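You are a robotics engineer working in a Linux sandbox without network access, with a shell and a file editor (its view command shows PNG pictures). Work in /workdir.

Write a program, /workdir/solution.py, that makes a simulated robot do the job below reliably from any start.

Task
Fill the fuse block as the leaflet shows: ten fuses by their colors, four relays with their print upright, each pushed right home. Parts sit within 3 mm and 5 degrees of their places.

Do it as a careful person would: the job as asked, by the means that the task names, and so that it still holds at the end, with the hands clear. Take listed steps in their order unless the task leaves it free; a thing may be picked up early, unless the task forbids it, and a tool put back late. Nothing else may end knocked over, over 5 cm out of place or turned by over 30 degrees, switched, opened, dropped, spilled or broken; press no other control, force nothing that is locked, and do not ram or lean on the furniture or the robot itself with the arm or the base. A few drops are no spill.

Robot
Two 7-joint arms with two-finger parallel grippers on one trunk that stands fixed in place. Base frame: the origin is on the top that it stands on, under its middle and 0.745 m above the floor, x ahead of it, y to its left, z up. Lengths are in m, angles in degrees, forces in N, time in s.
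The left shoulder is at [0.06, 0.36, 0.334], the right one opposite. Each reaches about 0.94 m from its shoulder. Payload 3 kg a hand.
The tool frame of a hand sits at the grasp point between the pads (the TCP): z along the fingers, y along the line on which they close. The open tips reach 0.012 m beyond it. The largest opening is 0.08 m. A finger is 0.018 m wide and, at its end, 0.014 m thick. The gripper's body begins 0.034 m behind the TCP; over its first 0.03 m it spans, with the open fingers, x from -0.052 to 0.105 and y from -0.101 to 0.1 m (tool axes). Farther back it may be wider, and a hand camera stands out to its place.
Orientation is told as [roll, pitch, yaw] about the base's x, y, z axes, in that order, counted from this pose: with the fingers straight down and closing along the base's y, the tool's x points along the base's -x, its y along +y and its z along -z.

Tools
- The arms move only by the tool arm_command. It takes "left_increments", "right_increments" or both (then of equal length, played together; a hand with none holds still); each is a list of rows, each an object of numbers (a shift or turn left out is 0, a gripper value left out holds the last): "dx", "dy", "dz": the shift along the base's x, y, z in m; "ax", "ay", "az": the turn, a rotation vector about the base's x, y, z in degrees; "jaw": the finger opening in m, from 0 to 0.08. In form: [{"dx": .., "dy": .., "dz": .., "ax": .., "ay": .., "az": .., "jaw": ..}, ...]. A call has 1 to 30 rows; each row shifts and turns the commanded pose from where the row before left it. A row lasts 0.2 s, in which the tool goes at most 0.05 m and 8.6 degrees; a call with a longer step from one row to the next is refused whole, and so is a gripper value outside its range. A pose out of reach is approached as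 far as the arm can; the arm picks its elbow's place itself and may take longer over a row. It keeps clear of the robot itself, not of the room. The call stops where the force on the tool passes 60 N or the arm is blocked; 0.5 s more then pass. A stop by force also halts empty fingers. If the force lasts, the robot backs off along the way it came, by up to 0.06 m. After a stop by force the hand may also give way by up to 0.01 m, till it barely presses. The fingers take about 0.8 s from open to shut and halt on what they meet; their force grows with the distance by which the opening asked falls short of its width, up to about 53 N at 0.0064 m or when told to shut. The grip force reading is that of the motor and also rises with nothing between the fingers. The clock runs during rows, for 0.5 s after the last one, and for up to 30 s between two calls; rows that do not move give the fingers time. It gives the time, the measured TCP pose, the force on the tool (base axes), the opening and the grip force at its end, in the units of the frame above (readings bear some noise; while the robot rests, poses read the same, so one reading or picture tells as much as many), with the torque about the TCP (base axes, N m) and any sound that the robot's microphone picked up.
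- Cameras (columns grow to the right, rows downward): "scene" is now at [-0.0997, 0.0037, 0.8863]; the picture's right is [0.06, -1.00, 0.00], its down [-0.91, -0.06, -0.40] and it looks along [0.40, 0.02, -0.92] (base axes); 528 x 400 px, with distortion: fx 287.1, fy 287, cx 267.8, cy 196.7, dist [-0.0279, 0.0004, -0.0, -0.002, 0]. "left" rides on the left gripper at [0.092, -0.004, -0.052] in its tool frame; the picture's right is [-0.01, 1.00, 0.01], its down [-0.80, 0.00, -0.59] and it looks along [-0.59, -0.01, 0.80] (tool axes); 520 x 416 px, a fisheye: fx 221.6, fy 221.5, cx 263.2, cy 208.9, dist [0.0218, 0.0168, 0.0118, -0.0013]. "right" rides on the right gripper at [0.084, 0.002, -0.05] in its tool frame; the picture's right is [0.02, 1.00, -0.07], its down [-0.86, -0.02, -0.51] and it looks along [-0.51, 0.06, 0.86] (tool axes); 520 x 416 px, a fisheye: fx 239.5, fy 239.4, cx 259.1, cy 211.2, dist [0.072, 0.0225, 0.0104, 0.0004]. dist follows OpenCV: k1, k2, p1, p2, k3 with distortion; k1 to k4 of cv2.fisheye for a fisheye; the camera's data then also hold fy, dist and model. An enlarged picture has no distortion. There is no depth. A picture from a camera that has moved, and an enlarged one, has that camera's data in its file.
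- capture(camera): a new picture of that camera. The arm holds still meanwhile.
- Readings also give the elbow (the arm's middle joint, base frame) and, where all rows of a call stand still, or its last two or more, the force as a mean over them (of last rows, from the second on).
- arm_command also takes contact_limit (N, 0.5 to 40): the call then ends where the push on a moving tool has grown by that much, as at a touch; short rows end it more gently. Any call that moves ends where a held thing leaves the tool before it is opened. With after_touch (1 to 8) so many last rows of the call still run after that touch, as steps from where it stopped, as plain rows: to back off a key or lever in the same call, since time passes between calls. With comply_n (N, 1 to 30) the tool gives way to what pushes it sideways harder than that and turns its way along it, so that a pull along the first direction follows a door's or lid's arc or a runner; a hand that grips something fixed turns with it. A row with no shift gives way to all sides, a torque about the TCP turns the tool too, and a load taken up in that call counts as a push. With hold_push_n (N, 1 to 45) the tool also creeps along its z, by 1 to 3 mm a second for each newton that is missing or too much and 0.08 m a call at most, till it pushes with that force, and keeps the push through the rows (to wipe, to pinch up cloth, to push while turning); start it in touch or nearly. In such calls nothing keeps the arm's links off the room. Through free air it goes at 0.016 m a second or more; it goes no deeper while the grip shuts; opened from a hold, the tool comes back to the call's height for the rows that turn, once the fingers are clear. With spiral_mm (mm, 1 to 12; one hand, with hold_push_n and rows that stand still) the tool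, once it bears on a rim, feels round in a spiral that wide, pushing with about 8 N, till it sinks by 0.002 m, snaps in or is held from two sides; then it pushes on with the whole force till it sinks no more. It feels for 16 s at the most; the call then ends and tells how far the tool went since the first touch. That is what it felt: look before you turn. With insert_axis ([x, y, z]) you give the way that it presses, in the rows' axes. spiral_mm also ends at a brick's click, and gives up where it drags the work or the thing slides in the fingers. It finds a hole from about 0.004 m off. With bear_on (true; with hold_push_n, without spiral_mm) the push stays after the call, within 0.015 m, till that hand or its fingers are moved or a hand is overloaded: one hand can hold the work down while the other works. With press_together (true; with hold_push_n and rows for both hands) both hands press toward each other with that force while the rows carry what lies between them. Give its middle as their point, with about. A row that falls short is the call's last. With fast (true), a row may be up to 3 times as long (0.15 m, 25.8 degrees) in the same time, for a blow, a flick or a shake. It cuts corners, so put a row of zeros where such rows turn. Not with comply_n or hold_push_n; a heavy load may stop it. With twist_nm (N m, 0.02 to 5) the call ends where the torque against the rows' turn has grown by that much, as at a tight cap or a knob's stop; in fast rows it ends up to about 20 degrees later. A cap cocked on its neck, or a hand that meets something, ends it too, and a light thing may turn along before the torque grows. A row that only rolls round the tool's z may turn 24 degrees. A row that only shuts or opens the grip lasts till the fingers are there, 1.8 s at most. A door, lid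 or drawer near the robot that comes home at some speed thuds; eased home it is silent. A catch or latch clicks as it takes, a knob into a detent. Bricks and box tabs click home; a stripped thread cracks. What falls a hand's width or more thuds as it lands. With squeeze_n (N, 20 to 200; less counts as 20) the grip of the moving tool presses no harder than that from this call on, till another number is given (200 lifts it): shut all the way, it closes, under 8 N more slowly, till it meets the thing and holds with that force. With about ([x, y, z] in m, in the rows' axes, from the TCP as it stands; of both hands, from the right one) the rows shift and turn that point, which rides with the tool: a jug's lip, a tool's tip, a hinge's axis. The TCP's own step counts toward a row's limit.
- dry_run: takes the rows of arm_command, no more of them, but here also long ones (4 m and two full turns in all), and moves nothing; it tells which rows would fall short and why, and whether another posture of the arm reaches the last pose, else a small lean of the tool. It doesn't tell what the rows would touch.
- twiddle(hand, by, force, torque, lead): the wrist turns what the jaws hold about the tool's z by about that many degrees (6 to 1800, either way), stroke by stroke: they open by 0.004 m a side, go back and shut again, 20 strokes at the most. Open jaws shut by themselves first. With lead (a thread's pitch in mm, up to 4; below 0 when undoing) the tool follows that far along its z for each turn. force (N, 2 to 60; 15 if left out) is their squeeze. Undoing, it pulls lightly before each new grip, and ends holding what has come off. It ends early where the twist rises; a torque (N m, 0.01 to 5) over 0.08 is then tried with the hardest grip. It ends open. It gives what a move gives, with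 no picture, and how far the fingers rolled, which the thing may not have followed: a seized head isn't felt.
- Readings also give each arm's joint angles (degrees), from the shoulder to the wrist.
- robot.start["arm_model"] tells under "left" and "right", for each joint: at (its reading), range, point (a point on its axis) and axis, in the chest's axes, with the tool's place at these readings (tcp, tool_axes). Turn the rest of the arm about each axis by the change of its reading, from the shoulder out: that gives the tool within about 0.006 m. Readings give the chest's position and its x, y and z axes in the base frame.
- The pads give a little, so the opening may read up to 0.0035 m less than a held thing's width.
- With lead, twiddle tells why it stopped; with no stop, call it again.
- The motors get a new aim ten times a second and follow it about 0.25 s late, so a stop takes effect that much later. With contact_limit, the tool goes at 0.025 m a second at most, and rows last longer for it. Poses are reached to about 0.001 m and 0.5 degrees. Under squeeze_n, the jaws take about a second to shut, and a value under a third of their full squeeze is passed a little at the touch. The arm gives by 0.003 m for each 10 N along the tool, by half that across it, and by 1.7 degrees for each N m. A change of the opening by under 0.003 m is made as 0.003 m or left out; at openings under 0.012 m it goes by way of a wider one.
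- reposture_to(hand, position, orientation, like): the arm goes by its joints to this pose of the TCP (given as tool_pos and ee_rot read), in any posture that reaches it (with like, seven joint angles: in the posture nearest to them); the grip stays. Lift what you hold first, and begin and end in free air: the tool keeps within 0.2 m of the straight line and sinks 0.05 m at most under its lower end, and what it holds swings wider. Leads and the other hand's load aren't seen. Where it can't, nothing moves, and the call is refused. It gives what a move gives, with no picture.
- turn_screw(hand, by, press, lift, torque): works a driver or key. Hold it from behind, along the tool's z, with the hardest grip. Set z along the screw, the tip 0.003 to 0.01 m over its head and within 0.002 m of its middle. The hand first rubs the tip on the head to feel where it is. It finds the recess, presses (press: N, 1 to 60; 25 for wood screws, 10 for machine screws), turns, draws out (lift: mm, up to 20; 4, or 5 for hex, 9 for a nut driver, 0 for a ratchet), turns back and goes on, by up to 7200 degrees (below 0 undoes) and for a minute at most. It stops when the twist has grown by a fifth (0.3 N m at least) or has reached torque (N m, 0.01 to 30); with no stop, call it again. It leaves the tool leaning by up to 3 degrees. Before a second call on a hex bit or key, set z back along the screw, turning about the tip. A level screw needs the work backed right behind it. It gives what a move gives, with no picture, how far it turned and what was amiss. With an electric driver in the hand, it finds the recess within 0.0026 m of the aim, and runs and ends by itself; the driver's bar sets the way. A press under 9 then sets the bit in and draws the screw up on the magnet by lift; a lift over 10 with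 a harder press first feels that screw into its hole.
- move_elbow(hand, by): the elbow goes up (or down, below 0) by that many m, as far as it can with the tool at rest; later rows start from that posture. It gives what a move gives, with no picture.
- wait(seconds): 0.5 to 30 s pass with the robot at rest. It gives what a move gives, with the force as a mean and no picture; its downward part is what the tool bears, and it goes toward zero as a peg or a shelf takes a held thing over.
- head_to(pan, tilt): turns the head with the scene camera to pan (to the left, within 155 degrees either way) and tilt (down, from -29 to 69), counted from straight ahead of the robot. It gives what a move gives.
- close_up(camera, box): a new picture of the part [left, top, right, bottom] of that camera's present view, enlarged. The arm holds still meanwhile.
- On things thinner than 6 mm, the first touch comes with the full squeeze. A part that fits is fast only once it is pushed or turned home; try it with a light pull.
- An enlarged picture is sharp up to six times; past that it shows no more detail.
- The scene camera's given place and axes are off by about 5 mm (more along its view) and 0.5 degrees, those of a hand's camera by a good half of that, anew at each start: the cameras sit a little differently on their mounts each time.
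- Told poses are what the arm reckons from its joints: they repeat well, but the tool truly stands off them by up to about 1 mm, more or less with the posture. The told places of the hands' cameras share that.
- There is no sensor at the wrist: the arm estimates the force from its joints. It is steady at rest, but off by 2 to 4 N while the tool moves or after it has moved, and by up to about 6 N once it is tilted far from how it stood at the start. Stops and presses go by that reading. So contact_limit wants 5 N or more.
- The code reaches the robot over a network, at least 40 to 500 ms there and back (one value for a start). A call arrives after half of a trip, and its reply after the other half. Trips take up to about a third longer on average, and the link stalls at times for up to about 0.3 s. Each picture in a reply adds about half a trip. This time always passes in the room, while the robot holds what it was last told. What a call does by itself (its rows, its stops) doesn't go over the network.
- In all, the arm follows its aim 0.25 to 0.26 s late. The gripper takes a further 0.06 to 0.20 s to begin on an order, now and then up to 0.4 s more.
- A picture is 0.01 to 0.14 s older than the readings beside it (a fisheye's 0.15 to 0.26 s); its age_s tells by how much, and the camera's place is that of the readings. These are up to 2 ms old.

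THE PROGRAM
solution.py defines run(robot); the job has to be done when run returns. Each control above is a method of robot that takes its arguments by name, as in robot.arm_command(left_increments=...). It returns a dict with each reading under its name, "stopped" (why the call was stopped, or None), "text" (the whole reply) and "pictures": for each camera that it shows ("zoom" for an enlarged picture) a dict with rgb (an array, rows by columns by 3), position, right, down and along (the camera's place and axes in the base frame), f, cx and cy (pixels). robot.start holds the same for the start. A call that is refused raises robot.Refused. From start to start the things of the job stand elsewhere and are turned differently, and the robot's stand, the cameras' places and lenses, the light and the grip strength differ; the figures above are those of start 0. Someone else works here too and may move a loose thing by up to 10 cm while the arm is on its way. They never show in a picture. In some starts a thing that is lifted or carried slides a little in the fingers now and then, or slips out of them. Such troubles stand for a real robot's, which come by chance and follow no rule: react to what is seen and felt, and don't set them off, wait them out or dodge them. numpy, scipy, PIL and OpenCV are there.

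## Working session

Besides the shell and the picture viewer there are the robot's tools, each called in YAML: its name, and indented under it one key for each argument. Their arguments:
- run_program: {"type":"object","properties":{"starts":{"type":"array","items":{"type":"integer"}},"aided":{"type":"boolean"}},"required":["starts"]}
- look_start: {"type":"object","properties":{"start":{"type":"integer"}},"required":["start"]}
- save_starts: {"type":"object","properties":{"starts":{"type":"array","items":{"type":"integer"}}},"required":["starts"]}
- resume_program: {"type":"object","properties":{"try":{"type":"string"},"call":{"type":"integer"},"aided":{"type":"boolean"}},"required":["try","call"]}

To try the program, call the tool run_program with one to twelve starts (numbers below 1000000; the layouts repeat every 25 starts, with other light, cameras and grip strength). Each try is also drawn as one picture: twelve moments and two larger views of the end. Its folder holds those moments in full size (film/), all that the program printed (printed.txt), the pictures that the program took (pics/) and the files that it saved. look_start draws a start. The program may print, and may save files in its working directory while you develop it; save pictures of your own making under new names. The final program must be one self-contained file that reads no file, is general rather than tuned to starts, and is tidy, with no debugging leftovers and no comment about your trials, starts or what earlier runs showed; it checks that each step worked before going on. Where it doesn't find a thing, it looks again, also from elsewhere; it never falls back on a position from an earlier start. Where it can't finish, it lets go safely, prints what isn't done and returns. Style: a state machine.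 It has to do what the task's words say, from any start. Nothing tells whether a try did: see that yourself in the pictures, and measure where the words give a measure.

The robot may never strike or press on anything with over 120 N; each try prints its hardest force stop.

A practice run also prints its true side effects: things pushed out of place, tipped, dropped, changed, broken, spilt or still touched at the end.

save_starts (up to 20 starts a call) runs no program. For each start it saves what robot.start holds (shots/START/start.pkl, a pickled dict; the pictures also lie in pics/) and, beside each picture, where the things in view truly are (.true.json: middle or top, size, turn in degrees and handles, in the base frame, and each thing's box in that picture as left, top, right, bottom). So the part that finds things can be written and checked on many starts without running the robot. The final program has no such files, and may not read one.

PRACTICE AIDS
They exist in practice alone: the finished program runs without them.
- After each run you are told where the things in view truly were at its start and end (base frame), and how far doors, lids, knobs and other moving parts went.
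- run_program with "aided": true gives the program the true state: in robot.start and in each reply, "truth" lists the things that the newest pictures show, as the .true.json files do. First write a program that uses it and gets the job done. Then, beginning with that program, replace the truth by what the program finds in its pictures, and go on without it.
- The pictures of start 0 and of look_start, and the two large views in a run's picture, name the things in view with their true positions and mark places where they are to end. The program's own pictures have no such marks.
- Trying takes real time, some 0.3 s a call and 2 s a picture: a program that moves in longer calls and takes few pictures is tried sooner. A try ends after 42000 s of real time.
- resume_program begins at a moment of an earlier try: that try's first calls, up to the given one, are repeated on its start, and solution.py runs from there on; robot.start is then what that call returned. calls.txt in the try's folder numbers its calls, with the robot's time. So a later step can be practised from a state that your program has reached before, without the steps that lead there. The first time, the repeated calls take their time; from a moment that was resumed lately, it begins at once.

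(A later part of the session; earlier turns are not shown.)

```bash
cd /workdir; sed -n 1010,1500p solution.py
```

```text
        for picture, *_ in self.views:
            rgb = np.median(picture.sample(pose(face)[None])[0], 0)
            colours.append(chroma(rgb / picture.mount.white))
            weights.append(0.05 if rgb.max() > 252 else 1.0)
        return np.average(colours, 0, weights)


def find_tops(pictures, low, high, height, halves):
    """Level rectangles at a height, between the corners low and high: (score, x, y, yaw) for each likely one."""
    step = 1.25 * MM
    rim = int(np.hypot(*halves) / step) + 2
    xs, ys = np.arange(low[0] - rim * step, high[0] + rim * step, step), np.arange(low[1] - rim * step, high[1] + rim * step, step)
    total, views = np.zeros((len(ys), len(xs), 2), np.float32), np.zeros((len(ys), len(xs), 1), np.float32)
    points = plane(Pose([0, 0, height]), xs, ys)
    for picture in pictures:
        rows, cols = np.nonzero(picture.shows(points[::8, ::8]))
        if len(rows) > 9:
            part = np.s_[max(8 * rows.min() - 8, 0):8 * rows.max() + 8, max(8 * cols.min() - 8, 0):8 * cols.max() + 8]
            seen = picture.shows(points[part], 4)[..., None]
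            total[part] += edge_field(sample(blur(picture.rgb, 0.6), picture.pixels(points[part]))) * seen
            views[part] += seen
    edges = total / (views + 0.3)
    size = np.array(views.shape[:2]) - 2 * rim
    yaws = np.linspace(0, 180, int(2 * max(halves) / step) + 2, endpoint=False)
    scores = np.empty((len(yaws), *size), np.float32)
    for index, yaw in enumerate(yaws):
        across = edges @ turn(UP, 2 * yaw)[:2, 0].astype(np.float32)
        sides = np.zeros((4, *size), np.float32)
        for side, (axis, sign) in zip(sides, itertools.product((0, 1), (-1, 1))):
            for share in np.linspace(-0.75, 0.75, 6):
                col, row = np.rint(turn(UP, yaw)[:2, :2] @ (np.roll([sign, share], axis) * halves) / step).astype(int) + rim
                side += across[row:row + size[0], col:col + size[1]]
            side *= (1 - 2 * axis) / 6
        scores[index] = (sides.mean(0) + sides.min(0)) / 2
    best = scores.max(0)
    rows, cols = np.nonzero((best >= cv2.dilate(best, np.ones((9, 9)))) & (best > 0.25))
    return [(best[r, c], xs[c + rim], ys[r + rim], yaws[scores[:, r, c].argmax()]) for r, c in zip(rows, cols)]


def upright_print(pictures, shape, pose):
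    """The relay's pose turned so that its print stands upright along y, or None if the print can't be read."""
    lines = []
    for words in ("12V", "30A"):
        ink = cv2.putText(np.zeros((160, 320), np.uint8), words, (20, 130), cv2.FONT_HERSHEY_SIMPLEX, 4, 255, 12)
        x, y, w, h = cv2.boundingRect(ink)
        lines.append(np.pad(cv2.resize(ink[y:y + h, x:x + w], (33, 14), interpolation=cv2.INTER_AREA), 3))
    template, across = blur(np.vstack(lines), 0.8), span(0.8, 0.025) * shape.half[0]
    turns = [pose @ Pose(R=turn(UP, 90 * quarter)) for quarter in range(4)]
    scores = np.zeros(4)
    for picture, (index, guess), sign in itertools.product(pictures, enumerate(turns), (1, -1)):
        if unit(picture.pose.p - guess([0, 0, shape.half[2]])) @ guess.R[:, 2] > 0.25:
            face = picture.sample(plane(guess.backed(-shape.half[2]), across, -across)).mean(-1)
            scores[index] = max(scores[index], best_match(sign * blur(face, 0.6), template)[0])
    second, best = np.sort(scores)[-2:]
    return turns[scores.argmax()] if best > 0.52 and best > second + 0.15 else None


# ---------------------------------------------------------------- colours, and what the leaflet says

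@dataclass(eq=False)
class Seat:
    kind: str
    number: int
    colour: np.ndarray
    step: int = 0
    filled: bool = False
    snapped: bool = False
    home: bool = False
    tries: int = 0
    layings: int = 0
    presses: int = 0

    def __str__(self):
        return f"{self.kind} {self.number + 1} from the left"


def chroma(rgb):
    """Colours as points in a plane: grey at the origin, the hue as the direction."""
    r, g, b = np.moveaxis(np.asarray(rgb, float), -1, 0)
    return np.stack([r - (g + b) / 2, 0.866 * (g - b)], -1) / (np.max(rgb, -1, keepdims=True) + 15)


def colour_gap(a, b):
    a, b = (v / max(np.linalg.norm(v), 0.25) for v in (a, b))
    return float(((a - b) ** 2).sum())


def on_white(image):
    """A picture of paper, scaled so that the paper is white."""
    return image * 240 / np.percentile(image.reshape(-1, 3), 80, axis=0)


def blobs(mask, least):
    """The pixels (row, column) of each patch of a mask, largest patch first."""
    labels, _ = ndimage.label(mask)
    patches = [np.argwhere(labels[part] == index + 1) + [part[0].start, part[1].start]
               for index, part in enumerate(ndimage.find_objects(labels))]
    return sorted((patch for patch in patches if len(patch) >= least), key=len, reverse=True)


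def read_plan(picture, sheet):
    """The seats with their colours, from the leaflet's view from above."""
    image = blur(on_white(picture.sample(sheet.part(*PLAN_PANEL, step=0.3 * MM))), 1)
    dark = image.max(-1) < np.percentile(image.max(-1), 12) + 38
    shapes = blobs(ndimage.binary_fill_holes(dark) & ~dark, 120)[:14]
    shapes = [s for row in (shapes[:4], shapes[4:]) for s in sorted(row, key=lambda s: s[:, 1].mean())]
    places = np.vstack(list(SEATS.values()))
    if len(shapes) == len(places):
        model, middles = places + UP, np.array([s.mean(0) for s in shapes])
        if abs(model @ np.linalg.lstsq(model, middles, rcond=None)[0] - middles).max() < 6:
            names = [(kind, number) for kind in SEATS for number in range(len(SEATS[kind]))]
            return [Seat(*name, np.median(chroma(image[tuple(shape.T)]), 0)) for name, shape in zip(names, shapes)]
    raise Trouble("the leaflet's plan can't be read")


def read_steps(picture, sheet, seats):
    """Give each seat the step whose panel has its part as the icon at the top right. Returns the seats in order."""
    image = blur(on_white(picture.sample(sheet.part(0, 0, 1.05, 1, step=0.7 * MM))), 0.7)
    colours = chroma(image)
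    patches = blobs((np.linalg.norm(colours, axis=-1) > 0.2) & (image.min(-1) < 130), 25)
    icons = {}
    for step in range(1, 7):
        corner = np.array([0.12 + 0.295 * (step // 3), 0.27 + 0.31 * (step % 3)]) * image.shape[:2]
        patch = next((p for p in patches if len(p) < 700 and np.linalg.norm((p.mean(0) - corner) / [22, 60]) < 1), None)
        if patch is None:
            raise Trouble("the leaflet's steps can't be read")
        narrow, long = np.linalg.eigvalsh(np.cov(patch.T))
        icons[step] = ("relay" if narrow > 0.5 * long else "fuse", np.median(colours[tuple(patch.T)], 0))
    for seat in seats:
        seat.step = min(icons, key=lambda step: 9 * (icons[step][0] != seat.kind) + colour_gap(icons[step][1], seat.colour))
    if len({seat.step for seat in seats}) < len(icons):
        raise Trouble("the leaflet's steps don't match its plan")
    return sorted(seats, key=lambda seat: seat.step)


# ---------------------------------------------------------------- the table

RACKS = np.array([[64, 58, 9], [48, 52, 9]]) * MM


def find_racks(pictures, low, high, block, known):
    """The two slabs in which fuses and relays may stand. A known one counts as moved only if it clearly shows elsewhere."""
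    racks = []
    for half in RACKS * block.scale:
        room, choices = half + MM * np.array([1, 1, 0]), [(0.38, None)]
        before = [rack for rack in known if np.allclose(rack.half, room)]
        for score, x, y, yaw in find_tops(pictures, low, high, block.table + 2 * half[2], half[:2]):
            pose = Pose([x, y, block.table + half[2]], turn(UP, yaw))
            choices.append((score + 0.08 * any(rack.pose.gap(pose)[0] < 0.012 for rack in before), Box(pose, room)))
        racks.append(max(choices + [(0.45, rack) for rack in before], key=lambda choice: choice[0])[1])
    return [rack for rack in racks if rack]


class TableMap:
    """The table from above: where it is bare wood, and where something stands that isn't known."""
    STEP = 2.5 * MM

    def __init__(self, pictures, low, high, table, known):
        self.table = table
        self.points = plane(Pose([0, 0, table + 0.01]), *(np.arange(a, b, self.STEP) for a, b in zip(low, high)))
        layers = np.full((len(pictures), *self.points.shape), np.inf, np.float32)
        for layer, picture in zip(layers, pictures):
            seen = picture.shows(self.points)
            layer[seen] = np.log(picture.sample(self.points)[seen] / picture.mount.white + 10)
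        views = np.isfinite(layers).sum(0, keepdims=True)
        image = np.nan_to_num(np.take_along_axis(np.sort(layers, 0), views // 2, 0)[0], posinf=0)
        wood = free = ~self.taken(known) & (views[0, ..., 0] > 0)
        for _ in range(5):
            off = image - np.median(image[wood], 0)
            spread = np.cov(off[wood].T) + 0.1 ** 2 + 0.015 ** 2 * np.eye(3)
            strange = np.sqrt((off @ np.linalg.inv(spread) * off).sum(-1))
            wood = free & (strange < np.percentile(strange[free], 60))
        self.bare = ndimage.binary_opening(strange < 4.5, iterations=2)
        outline = cv2.convexHull(blobs(self.bare, 1)[0][:, ::-1].astype(np.int32))
        top = cv2.fillConvexPoly(np.zeros(self.bare.shape, np.uint8), outline, 1)
        self.inside = ndimage.distance_transform_edt(np.pad(top, 1))[1:-1, 1:-1] * self.STEP

    def taken(self, known):
        covered = np.any([box.hides(self.points - 0.01 * UP, 50 * UP) for box in known], 0)
        return ndimage.binary_dilation(covered, iterations=6)

    def foreign(self, known):
        return ndimage.binary_opening((self.inside > 0.01) & ~self.bare & ~self.taken(known))

    def box(self, patch, margin, height):
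        places = self.points[tuple(patch.T)][:, :2]
        return Box(Pose([*(places.min(0) + places.max(0)) / 2, self.table]), np.r_[np.ptp(places, axis=0) / 2 + margin, height])

    def bulky(self, known):
        """Boxes round the things that are so wide that they may well be tall."""
        solid = ndimage.binary_fill_holes(ndimage.binary_closing(self.foreign(known), iterations=2))
        cores = (ndimage.distance_transform_edt(solid) * self.STEP > 0.045) & (self.inside > 0.07)
        return [self.box(core, 0.05, 0.15) for core in blobs(cores, 1)]

    def clutter(self, known):
        boxes = []
        for patch in blobs(self.foreign(known), 6):
            height = min(1.2 * self.STEP * min(cv2.minAreaRect(patch.astype(np.int32))[1]), 0.058)
            boxes += [self.box(strip, 4 * MM, height) for strip in np.array_split(patch, 1 + np.ptp(patch[:, 0]) // 8)]
        return boxes

    def spots(self):
        """Points well inside the table's top."""
        return self.points[::4, ::4][self.inside[::4, ::4] > 0.07]


@dataclass(eq=False)
class Part:
    shape: Shape
    pose: Pose
    score: float
    colour: np.ndarray
    print_read: bool = False


def precedence(score, shape):
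    """Which of two fits at one place counts. The top of a relay alone looks much like a fuse."""
    return score + 0.1 * (shape.name == "relay")


class Scene:
    """What is known of the things on the table."""

    def __init__(self, block, sheets):
        self.block, self.sheets = block, sheets
        self.shapes = {"fuse": fuse_shape(block.scale), "relay": relay_shape(block.scale)}
        self.seats, self.parts, self.racks, self.bulky, self.clutter, self.misses = [], [], [], [], [], []
        self.spots, self.foreseeing = None, False
        # The hands meet beside the block, so that a part that slips doesn't fall among the seated ones.
        y = block.pose.p[1]
        self.meeting = np.array([0.35, np.clip(y - np.copysign(0.25, y), -0.13, 0.13), 0.17])

    @contextmanager
    def filled_up(self):
        """Within this, the block takes up the room that it will once it is full."""
        self.foreseeing = True
        yield
        self.foreseeing = False

    def home(self, seat):
        """The pose of a part that is right home in a seat."""
        place = self.block.at(SEATS[seat.kind][seat.number])
        return Pose(place + self.shapes[seat.kind].half[2] * UP, self.block.pose.R)

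    def add(self, part):
        """Note a part that was seen, unless a better fit is known at its place."""
        rivals = [other for other in self.parts if part and other.pose.gap(part.pose)[0] < 0.014]
        if part and all(precedence(part.score, part.shape) > precedence(other.score, other.shape) for other in rivals):
            self.parts = [other for other in self.parts if other not in rivals] + [part]

    def remove(self, part):
        self.parts = [other for other in self.parts if other is not part]

    def doubt(self, part):
        """It grows as a part's fit gets poorer, and with each time that nothing was got at its place."""
        return max(0, 0.6 - part.score + 0.1 * sum(np.linalg.norm(part.pose.p - miss) < 0.01 for miss in self.misses))

    def sure(self, part):
        return self.doubt(part) < 0.125

    def matches(self):
        """For each empty seat the loose part of its colour, as far as there is one."""
        seats = [seat for seat in self.seats if not seat.filled]
        gaps = np.array([[colour_gap(seat.colour, part.colour) + 9 * (seat.kind != part.shape.name) for part in self.parts]
                         for seat in seats]).reshape(len(seats), len(self.parts))
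        doubt = np.array([self.doubt(part) for part in self.parts])
        costs = np.where((gaps < 0.6) & (doubt < 0.45), gaps + doubt, 9)
        return {seats[i]: self.parts[j] for i, j in zip(*linear_sum_assignment(costs)) if costs[i, j] < 9}

    def complete(self, surely=False):
        """Whether a part is known for each empty seat."""
        known = [part for part in self.matches().values() if not surely or self.sure(part)]
        return len(known) == sum(not seat.filled for seat in self.seats)

    def seat_for(self, part):
        return next((seat for seat, match in self.matches().items() if match is part), None)

    def seated(self, full=False):
        return [Box(self.home(seat), self.shapes[seat.kind].half) for seat in self.seats if seat.filled or full]

    def solids(self):
        """Boxes for all that has a known shape, but for the loose parts."""
        return TRUNK + [sheet.box for sheet in self.sheets] + self.block.boxes + self.racks + self.bulky + self.seated(self.foreseeing)

    def fits_body(self, shape, pose):
        """Whether there is room for the body of a loose part at pose."""
        outside = pose.p[2] > self.block.table and min(box.distance(pose.p) for box in self.solids()) > 2 * MM
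        return outside and box_gaps([pose], shape.boxes(Pose())[:1], self.block.boxes + self.racks + self.seated())[0] > -5 * MM

    def fits_pins(self, shape, pose):
        """Whether there is room for its pins. They go into a rack anywhere, but into the block only at a seat."""
        pins = shape.boxes(Pose())[1]
        at_seat = np.linalg.norm((self.block.at(SEATS[shape.name]) - pose(pins.pose.p))[:, :2], axis=1).min() < 7 * MM
        return box_gaps([pose], [pins], self.seated() + ([] if at_seat else self.block.boxes[:1]))[0] > -5 * MM

    def off_table(self, point):
        """How far a point is from those that are known to be well inside the table's edges."""
        return np.linalg.norm((self.spots - point)[:, :2], axis=1).min()

    def screens(self, centre):
        """The boxes that may hide something at centre."""
        return [Box(box.pose, box.half - MM) for box in self.solids()[len(TRUNK):] if 0 < box.distance(centre) < 0.07]

    def loose(self, without=None):
        return [box for part in self.parts if part is not without for box in part.shape.boxes(part.pose)]

    def obstacles(self, without=None):
        return self.solids() + self.clutter + self.loose(without)

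    def room(self, tools, opening, without=None):
        """How far a hand at each of these poses is from the table and all things on it, and from closing on a seated part.

        Bulky things get a wider berth, as they may overhang the place that they cover."""
        table, hand = [Box(Pose([0, 0, self.block.table - 0.1]), np.array([2, 2, 0.1]))], hand_boxes(opening)
        bite = Box(Pose(hand[0].pose.p * UP), np.array([PAD_HALF, opening / 2, hand[0].half[2]]))
        return np.min([box_gaps(tools, hand, self.obstacles(without)), box_gaps(tools, [bite], self.seated()),
                       box_gaps(tools, hand[6:], table), box_gaps(tools, hand[:6], table) + 4 * MM,
                       box_gaps(tools, hand, self.bulky) - 0.025], 0)


# ---------------------------------------------------------------- grips
# A grip is the tool's pose in the frame of the part that it holds.

TIP, PAD_BACK, PAD_HALF = 12.3 * MM, 6 * MM, 9 * MM
TRAVEL_HEIGHT = 0.1
GIVE = 0.014  # how far the arm gives under a firm push


def hand_boxes(opening):
    """Six boxes for the fingers, then those for the rest of the hand, in the tool's frame."""
    inner = opening / 2 / MM
    spans = [((-wide, wide), (side * inner, side * (inner + thick)), along) for side in (1, -1)
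             for wide, thick, along in ((9, 14.5, (-6, 12.3)), (10, 20, (-13, -6)), (11, 27, (-34, -13)))]
    spans += [((-24, 24), (-103, 103), (-130, -32)), ((-54, -24), (-20, 20), (-85, -43)),
              ((73, 103), (-25, 25), (-90, -47)), ((103, 115), (-25, 25), (-90, -58)),
              ((24, 73), (-20, 20), (-95, -65)),
              ((-46, 46), (-46, 46), (-250, -105))]
    return [Box(Pose(ends.mean(1)), np.ptp(ends, axis=1) / 2) for ends in np.array(spans) * MM]


def pad_reach(R, direction):
    """How far the pads of a tool with axes R reach beyond the TCP in a direction."""
    across, _, along = direction @ R
    return PAD_HALF * abs(across) + max(TIP * along, -PAD_BACK * along)


def above(tool):
    """The pose straight above at which the whole hand is at travelling height."""
    lowest = min(tool(box.corners())[:, 2].min() for box in hand_boxes(0.04))
    return tool.shifted(UP * max(TRAVEL_HEIGHT + 0.012 - lowest, 0))


def entry(hand, tool):
    """Where travel ends on the way to a pose: above it, but aside from the mast and the arms' feet."""
    pose = above(tool)
    for y, keep in ((0, 0.19), (0.36 * SIDE[hand], 0.26), (-0.36 * SIDE[hand], 0.28)):
        away = (pose.p - [0.06 * bool(y), y, 0]) * [1, 1, 0]
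        pose = pose.shifted(unit(away) * max(keep - np.linalg.norm(away), 0))
    return pose


def grip_width(shape, grip):
    return abs(grip.R[:, 1]).round() @ (2 * (shape.half - grip.p * UP))


def free_top(shape, grip):
    """How much of the body's top end the pads leave free."""
    return shape.half[2] - grip.p[2] - pad_reach(grip.R, UP)


def grip_use(shape, grip, spare=0.0):
    """What a grip is good for, with so much to spare: to insert the part, to give it to the other hand, or only to move it."""
    camera, closing, along = grip.R[2]
    if along < -0.8 and shape.half[2] + grip.p[2] - pad_reach(grip.R, -UP) > 3 * MM + spare:
        return "insert"
    if abs(closing) < 0.3 and along > -0.17 and camera < 0.17 and free_top(shape, grip) > 8 * MM + spare:
        return "give"
    return "move"


def grips(shape, pose):
    """The ways to take a resting part from above, as (cost, grip)."""
    axes, plumb = np.eye(3), abs(pose.R[2]).argmax()
    down = -axes[plumb] * np.sign(pose.R[2, plumb])
    deepest = min(2 * shape.half[plumb] - 1.8 * MM, (17 if plumb == 2 else 21) * MM)
    depths = [deepest] + [depth for depth in (14 * MM, 8 * MM) if depth < deepest]
    pad = grid(np.arange(-8.5, 9), [0], np.arange(-5.2, 12)) * MM
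    for closing, side in itertools.permutations({0, 1, 2} - {plumb}):
        if shape.name == "fuse" and closing == 0:
            continue
        for flip, pitch, depth in itertools.product((1, -1), (0, 12, -12, 27, -27, 42), depths):
            y = flip * axes[closing]
            R = turn(y, pitch) @ np.stack([np.cross(y, down), y, down], 1)
            if closing == 2:
                shifts = [(1.2, -UP * shape.pin_length / 2)] if depth == deepest else []
            elif side == 2:
                shifts = [(0.0, 0 * UP), (0.4, 6 * MM * UP), (0.0, UP * (shape.half[2] - 13.4 * MM - pad_reach(R, UP)))]
            else:
                shifts = [(0.4 * abs(way), 6 * MM * way * axes[side]) for way in (0, 1, -1)]
            for cost, shift in shifts:
                grip = Pose(shift + down * (depth - shape.half[plumb] - pad_reach(R, down)), R)
                covered = (abs(grip(pad)) < shape.half).all(1).sum()
                if covered > 35:
                    yield cost + abs(pitch) / 30 + 30 / covered, grip


def taking_grip(shape, giving):
    """The grip from the top with which the other hand takes a part over."""
    y = -giving.R[:, 1].round()
    depth = min(free_top(shape, giving) - 2.5 * MM, 13 * MM)
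    return Pose(UP * (shape.half[2] - depth + TIP), np.stack([np.cross(UP, y), y, -UP], 1))


def ways_down(shape, grip):
    """For laying a held part down: its axes as it is let go, and as it then comes to rest."""
    ways = []
    for pitch in range(-25, 45, 5):
        held = hand_axes(0, pitch) @ grip.R.T
        plumb = held[:, 0 if shape.name == "fuse" else (abs(held[2]) - [0, 0, held[2, 2] < 0]).argmax()]
        fall = Rotation.align_vectors(UP, plumb * np.sign(plumb[2] + 1e-9))[0]
        ways.append((fall.magnitude() + abs(pitch) / 1000, held, fall.as_matrix() @ held))
    tilt, held, resting = min(ways, key=lambda way: way[0])
    return (resting if tilt < 0.12 else held), resting


# ---------------------------------------------------------------- planning

@dataclass
class Plan:
    """A hand's job at the table: the tool's pose, the posture above it, and what else that job needs."""
    cost: float
    hand: str = None
    tool: Pose = None
    posture: np.ndarray = None
    opening: float = 0.0
    grip: Pose = None
    goal: Pose = None
    shift: tuple = (0.0, 0.0, 0.0)
    job: str = "fit"

    def __bool__(self):
        return bool(np.isfinite(self.cost))

    def route(self):
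        return [entry(self.hand, self.tool), above(self.tool), self.tool, self.tool.shifted(self.shift)]


def cheapest(plans):
    return min(plans, key=lambda plan: plan.cost, default=Plan(np.inf))


class Planner:
    def __init__(self, rig, scene):
        self.rig, self.scene = rig, scene
        self.failed = []
        self.insert_costs = {}

    def forget(self):
        self.failed.clear()
        self.insert_costs.clear()

    def reachable(self, plans, most=10):
        """Of the cheapest plans for each hand, those that its arm can do, with their postures."""
        for plan in plans:
            gaps = [plan.tool.gap(old.tool) for old in self.failed if old.hand == plan.hand]
            plan.cost += 3 * sum(distance < 0.015 and angle < 20 for distance, angle in gaps)
        good = []
        for hand in HANDS:
            own = sorted((plan for plan in plans if plan and plan.hand == hand), key=lambda plan: plan.cost)
            own = [plan for plan in own if np.linalg.norm(plan.tool.p - self.rig.chain[hand].point[0]) < 0.92][:most]
            routes = [plan.route() for plan in own]
            for plan, (cost, posture) in zip(own, own and self.rig.postures(hand, routes, self.rig.parked[OTHER[hand]])):
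                plan.cost, plan.posture = plan.cost + cost, posture
            good += [plan for plan in own if plan]
        return good

    def insertion(self, hand, grip, seat, part):
        shape = part.shape
        goals = [self.scene.home(seat) @ Pose(R=turn(UP, half)) for half in ((0, 180) if seat.kind == "fuse" else (0,))]
        opening = grip_width(shape, grip) + 6 * MM
        room = self.scene.room([goal @ grip for goal in goals], opening, part)
        return cheapest(self.reachable([Plan(0.0, hand, goal @ grip, opening=opening, goal=goal, shift=-GIVE * UP)
                                        for goal, gap in zip(goals, room) if gap > MM]))

    def meeting(self, giver, shape, grip):
        """Plans for the giving and the taking hand to meet in a V."""
        rig, taker = self.rig, OTHER[giver]
        lean = 45 + np.degrees(np.arcsin(np.clip(grip.R[2, 2], -1, 1))) / 2
        best = (np.inf,)
        for shift in sorted(grid((0, 0.06), (0, -0.05, 0.05, -0.1, 0.1), (0, 0.07)), key=np.linalg.norm):
            detour = 20 * np.linalg.norm(shift)
```

```bash
cd /workdir; sed -n 1500,1900p solution.py
```

```text
            detour = 20 * np.linalg.norm(shift)
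            if best[0] < detour + 3:
                break
            taking = Pose(self.scene.meeting + shift, hand_axes(-90 * SIDE[taker], -lean))
            giving = taking @ taking_grip(shape, grip).inverse() @ grip
            rise = UP * max(above(tool).p[2] - tool.p[2] for tool in (taking, giving))
            taking, giving = taking.shifted(rise), giving.shifted(rise)
            cost, posture = rig.postures(giver, [[giving, giving.backed(0.09)]])[0]
            if posture is not None:
                more, other = rig.postures(taker, [[taking.backed(0.09), taking.backed(0.04)]], posture)[0]
                if cost + more + detour < best[0]:
                    best = cost + more + detour, Plan(cost, giver, giving, posture), Plan(more, taker, taking, other)
        if not np.isfinite(best[0]):
            raise NoWay("the hands have no room to meet")
        return best[1:]

    def pressing(self, seat):
        top = self.scene.home(seat).shifted(UP * (self.scene.shapes[seat.kind].half[2] + TIP))
        yaws = range(0, 360, 180 if seat.kind == "fuse" else 90)
        return cheapest(self.reachable([Plan(0.0, hand, top @ Pose(R=hand_axes(yaw)), shift=-GIVE * UP) for hand in HANDS for yaw in yaws]))

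    def onward_cost(self, hand, grip, seat, part):
        """The cost of getting the part into its seat from this grip. A relay can be stood down and taken anew."""
        handed = grip_use(part.shape, grip) == "give"
        if handed:
            hand, grip = OTHER[hand], taking_grip(part.shape, grip)
        key = (hand, seat, *grip.R.round(2).ravel(), *grip.p.round(3))
        if key not in self.insert_costs:
            self.insert_costs[key] = self.insertion(hand, grip, seat, part).cost
        return min(0.6 * self.insert_costs[key], 6.0 if handed and seat.kind == "relay" else np.inf)

    def pick(self, part, pose, seat=None):
        """How to take a part that rests at pose: so that it can go on to seat or, without one, anyhow."""
        options = [(cost, grip) for cost, grip in grips(part.shape, pose)
                   if not seat or grip_use(part.shape, grip, 2.5 * MM) != "move"]
        plans = []
        for width, group in itertools.groupby(options, lambda option: grip_width(part.shape, option[1])):
            group = list(group)
            tools = [pose @ grip for _, grip in group]
            slacks = np.array([6, 4, 2.5]) * MM
            margins = np.array([np.minimum(self.scene.room(tools, width + 2 * slack, part), slack - MM) for slack in slacks])
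            for (cost, grip), tool, margin, slack in zip(group, tools, margins.max(0), slacks[margins.argmax(0)]):
                if margin > 0.7 * MM:
                    cost += max(0, 1.6 - margin / (2.5 * MM))
                    plans += [Plan(cost, hand, tool, opening=width + 2 * slack, grip=grip) for hand in HANDS]
        plans.sort(key=lambda plan: plan.cost)
        # Only so much of the onward cost counts as could be saved if the part lay better.
        plain = sorted(options, key=lambda option: option[0])[:8] if seat else []
        least = min(filter(np.isfinite, (self.onward_cost(hand, grip, seat, part) for hand in HANDS for _, grip in plain)), default=0)
        for first in range(0, len(plans), 16):
            batch = plans[first:first + 16]
            for plan in batch if seat else ():
                plan.cost += max(0, self.onward_cost(plan.hand, plan.grip, seat, part) - least)
            if best := cheapest(self.reachable(batch)):
                return best
        return Plan(np.inf)

    def laying(self, hand, grip, part, seat):
        """Where and how to lay the held part down so that it can best be taken again."""
        spots = self.scene.spots
        room = np.min([box.distance(spots) for box in self.scene.obstacles(part)], 0)
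        to_sheets = np.min([sheet.box.distance(spots) for sheet in self.scene.sheets], 0)
        costs = (np.linalg.norm(spots - self.rig.pose(hand).p, axis=1) + 1.5 * np.linalg.norm(spots - self.scene.meeting, axis=1)
                 + 15 * np.clip(0.065 - room, 0, 1) + 8 * np.clip(0.13 - to_sheets, 0, 1) + np.where(room > 0.035, 0, np.inf))
        held, resting = ways_down(part.shape, grip)
        opening = grip_width(part.shape, grip) + 10 * MM
        fingers = np.vstack([box.corners() for box in hand_boxes(opening)])
        lowest = min(part.shape.lowest(Pose(R=held)), (Pose(R=held) @ grip)(fingers)[:, 2].min() - MM)
        best = Plan(np.inf)
        for looked in range(20):
            if best.cost < 3 + 0.5 * looked or not np.isfinite(costs).any():
                break
            cost, spot = costs.min(), np.r_[spots[costs.argmin()][:2], self.scene.block.table]
            costs[np.linalg.norm(spots - spot, axis=1) < 0.06] = np.inf
            plans = [Plan(cost, hand, Pose(spot - lowest * UP, yaw @ held) @ grip, opening=opening,
                          goal=Pose(spot - part.shape.lowest(Pose(R=resting)) * UP, yaw @ resting))
                     for yaw in turn(UP, np.arange(0, 360, 30)[:, None])]
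            clear = self.scene.room([plan.tool for plan in plans], opening, part) > 4 * MM
            for plan in self.reachable(list(itertools.compress(plans, clear)), 12):
                if plan.cost < best.cost:
                    with self.scene.filled_up():
                        plan.cost += min(self.pick(part, plan.goal, seat).cost, 20)
                    best = cheapest([best, plan])
        return best

    def fitting_tools(self, part, opening, place, low, high):
        """Tool poses place(*values) that have room, for values within bounds. In a tight place the search closes in on them."""
        random = self.rig.random
        tried = random.uniform(low, high, (2500, len(low)))
        for _ in range(5):
            tools = [place(*values) for values in tried]
            room = self.scene.room(tools, opening, part)
            if (room > 0.5 * MM).sum() >= 150:
                break
            best = tried[np.argsort(-np.minimum(room, MM))[:250]]
            tried = np.clip(random.normal(np.tile(best, (10, 1)), 3), low, high)
        return list(itertools.compress(tools, room > 0.5 * MM))[:150]

    def holds_for_drag(self, part):
        """The ways to get hold of a part just to draw it along: pinched at any angle, under both fingertips or under one."""
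        shape, pose = part.shape, part.pose
        rise = abs(pose.R[2]).round() @ shape.half
        top = pose.p + UP * rise
        middle = top - pose.R[:, 2] * [1, 1, 0] * shape.pin_length / 2
        width = 2 * np.hypot(shape.half[1], shape.half[2] + shape.pin_length / 2) + 5 * MM

        def pinched(yaw, pitch, depth):
            R = hand_axes(yaw, pitch)
            return Pose(middle + UP * (pad_reach(R, -UP) - depth * MM) - 7 * MM * R[:, 2] * [1, 1, 0], R)

        def under_tips(yaw, pitch, roll, aside=0.0, half=0.012):
            R = hand_axes(yaw, pitch, roll - np.clip(roll, -5, 5))
            low = np.clip(10 * R[2, :2], -1, 1)
            return Pose(top + R @ [low[0] * PAD_HALF, np.sign(roll) * aside + low[1] * half, -TIP], R)

        def under_one_tip(*angles):
            return under_tips(*angles, 0.047, 5 * MM)

        tippy = rise / (3 * MM)
        for opening, place, (least, most), cost in ((width, pinched, (7, rise / MM + 3), 0.0), (0.0, under_tips, (-33, 33), tippy),
                                                    (0.08, under_one_tip, (-25, 25), tippy + 1)):
            tools = self.fitting_tools(part, opening, place, (-10, -35, least), (370, 55, most))
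            plans = [Plan(cost + 2 * abs(tool.R[2, :2]).sum(), hand, tool, opening=opening, job="wipe" if cost else "pinch")
                     for hand in HANDS for tool in tools]
            yield opening, self.reachable(plans, len(tools))

    def drag(self, part, seat):
        """How to draw a part out of a tight place. If one move can't do that: far from all the places where it has lain."""
        pieces, others = part.shape.boxes(Pose()), self.scene.obstacles(part)
        places = np.array([part.pose.p] + [old.goal.p - old.shift for old in self.failed if old.job in ("pinch", "wipe")])
        leeway, best = max(0.025, self.scene.off_table(part.pose.p)), Plan(np.inf)
        for (opening, starts), length in itertools.product(self.holds_for_drag(part), (0.025, 0.05, 0.1)):
            tracks = [np.arange(0, length + MM, 5 * MM)[:, None] * way for way in turn(UP, np.arange(0, 360, 7.5)[:, None]) @ EX]
            tracks = [track for track in tracks if self.scene.off_table(part.pose.p + track[-1]) < leeway]
            gaps = [box_gaps([part.pose.shifted(shift) for shift in track], pieces, others) for track in tracks]
            tracks = [track for track, gap in zip(tracks, gaps) if gap.min() > min(gap[0], 2 * MM) - MM and starts]
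            for track in tracks[::1 + len(tracks) // 10]:
                room = np.min([self.scene.room([start.tool.shifted(shift) for start in starts], opening, part)
                               for shift in track[::2]], 0)
                plans = [replace(start, cost=start.cost + 20 * length + max(0, 1 - gap / (5 * MM)), shift=track[-1])
                         for start, gap in zip(starts, room) if gap > 0.5 * MM]
                if cheapest(plans).cost + 1 < best.cost and (plan := cheapest(self.reachable(plans, 4))):
                    plan.goal = part.pose.shifted(plan.shift)
                    stuck = 15 + 15 * np.exp(-40 * np.linalg.norm(places - plan.goal.p, axis=1).min())
                    with self.scene.filled_up():
                        plan.cost += min(self.lift(part, plan.goal, seat).cost, stuck)
                    best = cheapest([best, plan])
        return best

    def lift(self, part, pose, seat):
        """How to take a part: for its seat if that goes well, else only to lay it down better."""
        plan = self.pick(part, pose, seat) if seat else Plan(np.inf)
        if plan.cost < 3:
            return plan
        moving, detour = self.pick(part, pose), 2.5 + (4 * seat.layings if seat else 0)
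        return plan if plan.cost < moving.cost + detour else replace(moving, cost=moving.cost + 2.5, job="move")

    def cramped(self, part):
        """Whether a part lies so near the block that it will be hard to get once that is full."""
        if self.scene.block.boxes[0].distance(part.pose.p) > 0.1:
            return False
        with self.scene.filled_up():
            return self.pick(part, part.pose).cost > 5.5

    def fetch(self, wanted, seat):
        """The next thing to do to get at a part, and the part to do it with: itself, or one that is in its way."""
        for part in sorted(self.scene.parts, key=lambda part: part.pose.gap(wanted.pose)[0]):
            if part.pose.gap(wanted.pose)[0] < 0.1:
                plan = self.lift(part, part.pose, seat if part is wanted else None)
                if plan.cost > 8:
                    plan = cheapest([plan, self.drag(part, self.scene.seat_for(part))])
                if plan:
                    return part, plan
        return wanted, Plan(np.inf)


# ---------------------------------------------------------------- looking at the table

def wall(points, yaw=0):
    """A wall right behind some points, facing the robot but for yaw."""
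    R = turn(UP, yaw)
    return Box(Pose(R @ [np.max(points @ R[:, 0]) + 0.5, 0, 0.5], R), np.array([0.5, 2, 1]))


def orbit(centre, azimuth, tilt, distance):
    return centre + turn(UP, azimuth) @ turn(EY, tilt) @ UP * distance


class Eyes:
    """Takes the hand cameras round the table and keeps the scene up to date."""

    def __init__(self, rig, scene):
        self.rig, self.scene = rig, scene

    def close_up(self, hand, centre, reach):
        across = (self.rig.pose(hand) @ self.rig.mount[hand].told).R.T[:2]
        return self.rig.zoom(hand, centre + reach * np.vstack([across, -across]))

    def fingers(self, hand, opening):
        return [Box(self.rig.pose(hand) @ box.pose, box.half) for box in hand_boxes(opening)[:6]]

    def views_of(self, centre, azimuths=(), reach=0.075, distance=0.22):
        """Close pictures from above and from two sides; the azimuths given are tried first."""
        hand = "right" if centre[1] < 0 else "left"
        self.rig.park(OTHER[hand])
        yaw = heading(centre - self.rig.chain[hand].point[0])
        screens, pictures = self.scene.screens(centre) + MAST, []
        sides = [*azimuths, *(yaw + np.array([100, -140, -60, 40, 160]))]
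        for azimuth, tilt in [(0, 0)] + [(azimuth, tilt) for tilt in (33, 18) for azimuth in sides]:
            eye = orbit(centre, azimuth, tilt, distance)
            known = any(np.linalg.norm(eye - picture.pose.p) < 0.5 * distance * tilt / 33 for picture in pictures)
            if len(pictures) < 3 and not known and not any(box.hides(centre, eye) for box in screens):
                with suppress(NoWay):
                    self.rig.view(hand, eye, centre, yaw)
                    pictures.append(self.close_up(hand, centre, reach))
        return pictures

    def study(self, shape, pose):
        """Look closely at what may be a part. Returns the part, or None."""
        pictures = self.views_of(pose.p, [heading(pose.R[:, 2])] if shape.name == "relay" else [])
        fitter = Fitter(pictures, pose.p, screens=self.scene.screens(pose.p))
        if not fitter.views:
            return None
        pose = fitter.settle(shape, pose, self.scene.block.table)
        # With its pins out of sight, only its print tells which way up a relay is.
        upright = shape.name == "relay" and (upright_print(pictures, shape, pose)
                                             or upright_print(pictures, shape, pose @ Pose(R=turn(EX, 180))))
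        part = Part(shape, upright or pose, fitter.score(shape, pose), fitter.colour(shape, pose), bool(upright))
        return part if part.score > 0.36 and self.scene.fits_body(shape, pose) and self.scene.fits_pins(shape, part.pose) else None

    def sweep(self, shift):
        """Overlapping pictures of the table round the block; shift varies the places from which they are taken."""
        middle, pictures = self.scene.block.pose.p[1], []
        for index, y in enumerate(middle + np.arange(-0.39, 0.66, 0.13) + 0.04 * ((shift + 1) % 3 - 1)):
            hand, x = "right" if y < -0.05 else "left", (0.42, 0.27)[(index + shift) % 2]
            with suppress(NoWay):
                self.rig.park(OTHER[hand])
                self.rig.view(hand, np.array([x, np.clip(y, middle - 0.3, 0.5), 0.45]), np.array([max(x, 0.36), y, 0]), 0)
                for ahead in (0.17, 0.43):
                    pictures.append(self.rig.zoom(hand, np.array([ahead, y, 0]) + 0.2 * np.array([EX, -EX, EY, -EY])))
        if len(pictures) < 6:
            raise Trouble("the table can't be seen")
        return pictures

    def candidates(self, pictures, low, high, rests):
        """Likely loose parts as (shape, pose), for rests given as (kind, axes, height of the top in mm)."""
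        scene, found = self.scene, []
        for kind, axes, top in rests:
            shape = scene.shapes[kind]
            half, height = abs(axes) @ shape.half, scene.block.table + top * MM * scene.block.scale
            for score, x, y, yaw in find_tops(pictures, low, high, height, half[:2] - 0.2 * MM):
                found.append((score, shape, Pose([x, y, height - half[2]], turn(UP, yaw) @ axes)))
        fits, solids = [], scene.solids()
        for _, shape, pose in sorted(found, key=lambda item: -item[0]):
            if len(fits) < 70 and min(box.distance(pose.p) for box in solids) > 0 and not any(
                    score > 0.5 and np.linalg.norm(pose.p - other.p) < 0.01 for score, _, other in fits):
                fitter = Fitter(pictures, pose.p, screens=scene.screens(pose.p))
                if fitter.views:
                    pose = fitter.settle(shape, pose, scene.block.table)
                    fits.append((fitter.score(shape, pose), shape, pose))
        kept = []
        for score, shape, pose in sorted(fits, key=lambda fit: -precedence(*fit[:2])):
            if score > 0.33 and scene.fits_body(shape, pose) and all(np.linalg.norm(pose.p - other.p) > 0.014 for _, _, other in kept):
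                kept.append((score, shape, pose))
        return kept

    def still_there(self, part, pictures):
        fitter = Fitter(pictures, part.pose.p, screens=self.scene.screens(part.pose.p))
        if not fitter.views:
            return False
        fit = fitter.fit(part.shape, part.pose, (1, 1, 0, 0, 0, 2), count=64)
        return fitter.score(part.shape, fit) > 0.36 and np.hypot(*np.divide(fit.gap(part.pose), (1.5 * MM, 5))) < 1

    def survey(self, attempt):
        """Find the racks, the loose parts and all else on the table. Later attempts also look for parts in odd places."""
        scene, pictures = self.scene, self.sweep(attempt)
        low, high = np.array([[-0.04, -0.5], [0.64, 0.78]]) + [0, scene.block.pose.p[1]]
        scene.racks = find_racks(pictures, low, high - [0, 0.25], scene.block, scene.racks)
        # A rack that wasn't made out before has passed for something bulky.
        scene.bulky = [box for box in scene.bulky if all(box.distance(rack.pose.p) > 0 for rack in scene.racks)]
        table = TableMap(pictures, low, high, scene.block.table, scene.solids())
        scene.bulky = self.rig.bulky = scene.bulky + table.bulky(scene.solids())
        lying, standing, on_end = turn(EY, 90), np.eye(3), turn(EX, 90)
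        rests = [("fuse", lying, 8.9), ("fuse", standing, 39.6), ("relay", lying, 28), ("relay", standing, 45),
                 ("relay", standing, 37)]
        if attempt:
            rests += [("fuse", lying, top) for top in range(15, 76, 6)] + [("relay", lying, top) for top in range(51, 88, 6)]
            rests += [("fuse", axes, top) for axes in (standing, on_end) for top in (22, 29, 47, 62, 70)]
        doubtful = [part for part in scene.parts if not self.still_there(part, pictures)]
        scene.parts = [part for part in scene.parts if part not in doubtful]
        leads = [(part.score, part.shape, part.pose) for part in doubtful]
        leads += self.candidates(pictures, low, high - [0, 0.1 if attempt else 0.25], rests)
        for score, shape, pose in sorted(leads, key=lambda lead: (lead[0] < 0.44, -lead[2].p[1])):
            known = any(part.pose.gap(pose)[0] < 0.014 and scene.sure(part) for part in scene.matches().values())
            if not known and (score >= 0.44 or not scene.complete(surely=True)):
                scene.add(self.study(shape, pose))
        scene.clutter = table.clutter(scene.solids() + scene.loose())
        spots = table.spots() if scene.spots is None else scene.spots
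        scene.spots = spots[np.min([box.distance(spots) for box in scene.clutter + TRUNK], 0) > 0.035]

    def confirm(self, hand, part):
        """From above a part, unless it is hidden: check that it still lies there, and set its place as this hand sees it."""
        shape, pose = part.shape, part.pose
        screens = self.scene.screens(pose.p) + self.fingers(hand, self.rig.opening(hand))
        fitter = Fitter([self.close_up(hand, pose.p, 0.07)], pose.p, screens=screens)
        if not fitter.views or fitter.weights(shape, pose).sum() < 15:
            return True
        fit = fitter.fit(shape, pose, (0.8, 0.8, 0, 0, 0, 1), levels=(0, 1, 1, 2, 2))
        if fit.gap(pose)[0] < (5 if fitter.score(shape, fit) > 0.45 else 2) * MM:
            part.pose = fit
        return fitter.score(shape, part.pose) > 0.25

    def grip_seen(self, hand, shape, grip, pictures):
        """The grip as pictures of the held part show it."""
        tool = self.rig.pose(hand)
        guess = tool @ grip.inverse()
        fitter = Fitter(pictures, guess.p, 0.05, self.fingers(hand, grip_width(shape, grip) - 2 * MM))
        fits = [fitter.fit(shape, guess, (shift, 0.5, shift, 0.4, tilt, 0.4), tool.R, levels, 200)
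                for shift, tilt, levels in ((0.7, 1.5, (1, 1, 2, 2, 2)), (2, 6, (0, 0, 1, 1, 2, 2, 2)),
                                            (5, 15, (0, 0, 0, 0, 1, 1, 1, 2, 2, 2)))]
        best = max(fits, key=lambda fit: fitter.score(shape, fit) - 0.01 * np.hypot(*np.divide(fit.gap(guess), (MM, 3))))
        if fitter.score(shape, best) < 0.25:
            raise Trouble(f"the {shape.name} doesn't show between the fingers")
        return best.inverse() @ tool

    def standing_out(self, seat, pictures):
        """How far the part in a seat stands above its home, or infinity if none shows there."""
        shape, home = self.scene.shapes[seat.kind], self.scene.home(seat)
        fitter = Fitter(pictures, home.p, screens=self.scene.screens(home.p))
        if not fitter.views:
            raise Trouble(f"{seat} can't be seen")
        fits = [fitter.fit(shape, home.shifted(rise * MM * UP), (0.5, 0.5, 1.5, 0, 0, 0.5), which=shape.on_body) for rise in (0, 4, 9)]
        best = max(fits, key=lambda fit: fitter.score(shape, fit, which=shape.on_body))
        shows = fitter.score(shape, best, which=shape.on_body) > (0.3 if seat.snapped else 0.42)
        height = best.p[2] - home.p[2]
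        return height if shows and height > -3.5 * MM and colour_gap(seat.colour, fitter.colour(shape, best)) < 0.6 else np.inf


# ---------------------------------------------------------------- the job

class State(Enum):
    FIND_LEAFLETS = auto()
    FIND_BLOCK = auto()
    READ_LEAFLET = auto()
    SURVEY = auto()
    CHOOSE = auto()
    DRAG = auto()
    PICK = auto()
    LAY = auto()
    HAND_OVER = auto()
    INSERT = auto()
    PRESS = auto()
    INSPECT = auto()
    RECOVER = auto()
    FINISH = auto()
    END = auto()


MOST_LOOKS, MOST_TRIES, MOST_PRESSES, MOST_TROUBLES, MOST_SECONDS = 4, 16, 3, 60, 9000
BAD_PICTURE = ValueError, IndexError, cv2.error  # how the numerics fail on a picture that shows nothing of use
GENTLY = 20  # squeeze in N for a part that the fingers may meet askew


class Job:
    """The state machine. Each state is the method of that name, and returns the next state."""

    def __init__(self, robot):
        self.rig = Rig(robot)
        self.sheets = []
        self.scene = self.eyes = self.planner = None
        self.seat = self.aim_seat = self.part = self.plan = self.holder = self.grip = None
        self.looks = self.fumbles = self.troubles = 0

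    def run(self):
        state = State.FIND_LEAFLETS
        while state is not State.END:
            try:
                state = getattr(self, state.name.lower())()
            except (Trouble, *BAD_PICTURE) as trouble:
                print(f"{state.name}: {trouble}")
                state = self.after_trouble(state)
            if state in (State.SURVEY, State.CHOOSE) and self.rig.now["time_s"] > MOST_SECONDS:
                state = State.FINISH

    def after_trouble(self, state):
        self.troubles += 1
        if state is State.FINISH:
            return State.END
        if state in (State.FIND_LEAFLETS, State.FIND_BLOCK, State.READ_LEAFLET):
            self.looks += 1
            return state if self.looks < 2 * MOST_LOOKS else State.FINISH
        return State.RECOVER if self.troubles < MOST_TROUBLES else State.FINISH

    def find_leaflets(self):
        """Look ahead from near the robot. The leaflets, and any wall that may stand behind them, bound the room to work in."""
        rig, pictures = self.rig, []
        for hand in HANDS:
            raised = rig.pose(hand).shifted(UP * (0.38 - rig.pose(hand).p[2]))
            rig.slide(hand, raised)
            rig.slide(hand, raised.shifted(EX * min(0, 0.44 - raised.p[0])))
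        rig.obstacles, rig.floor = TRUNK + [wall(0.56 * EX), Box(Pose([0.85, 0, 0.14]), np.array([0.37, 1.5, 0.16]))], 0.2
```

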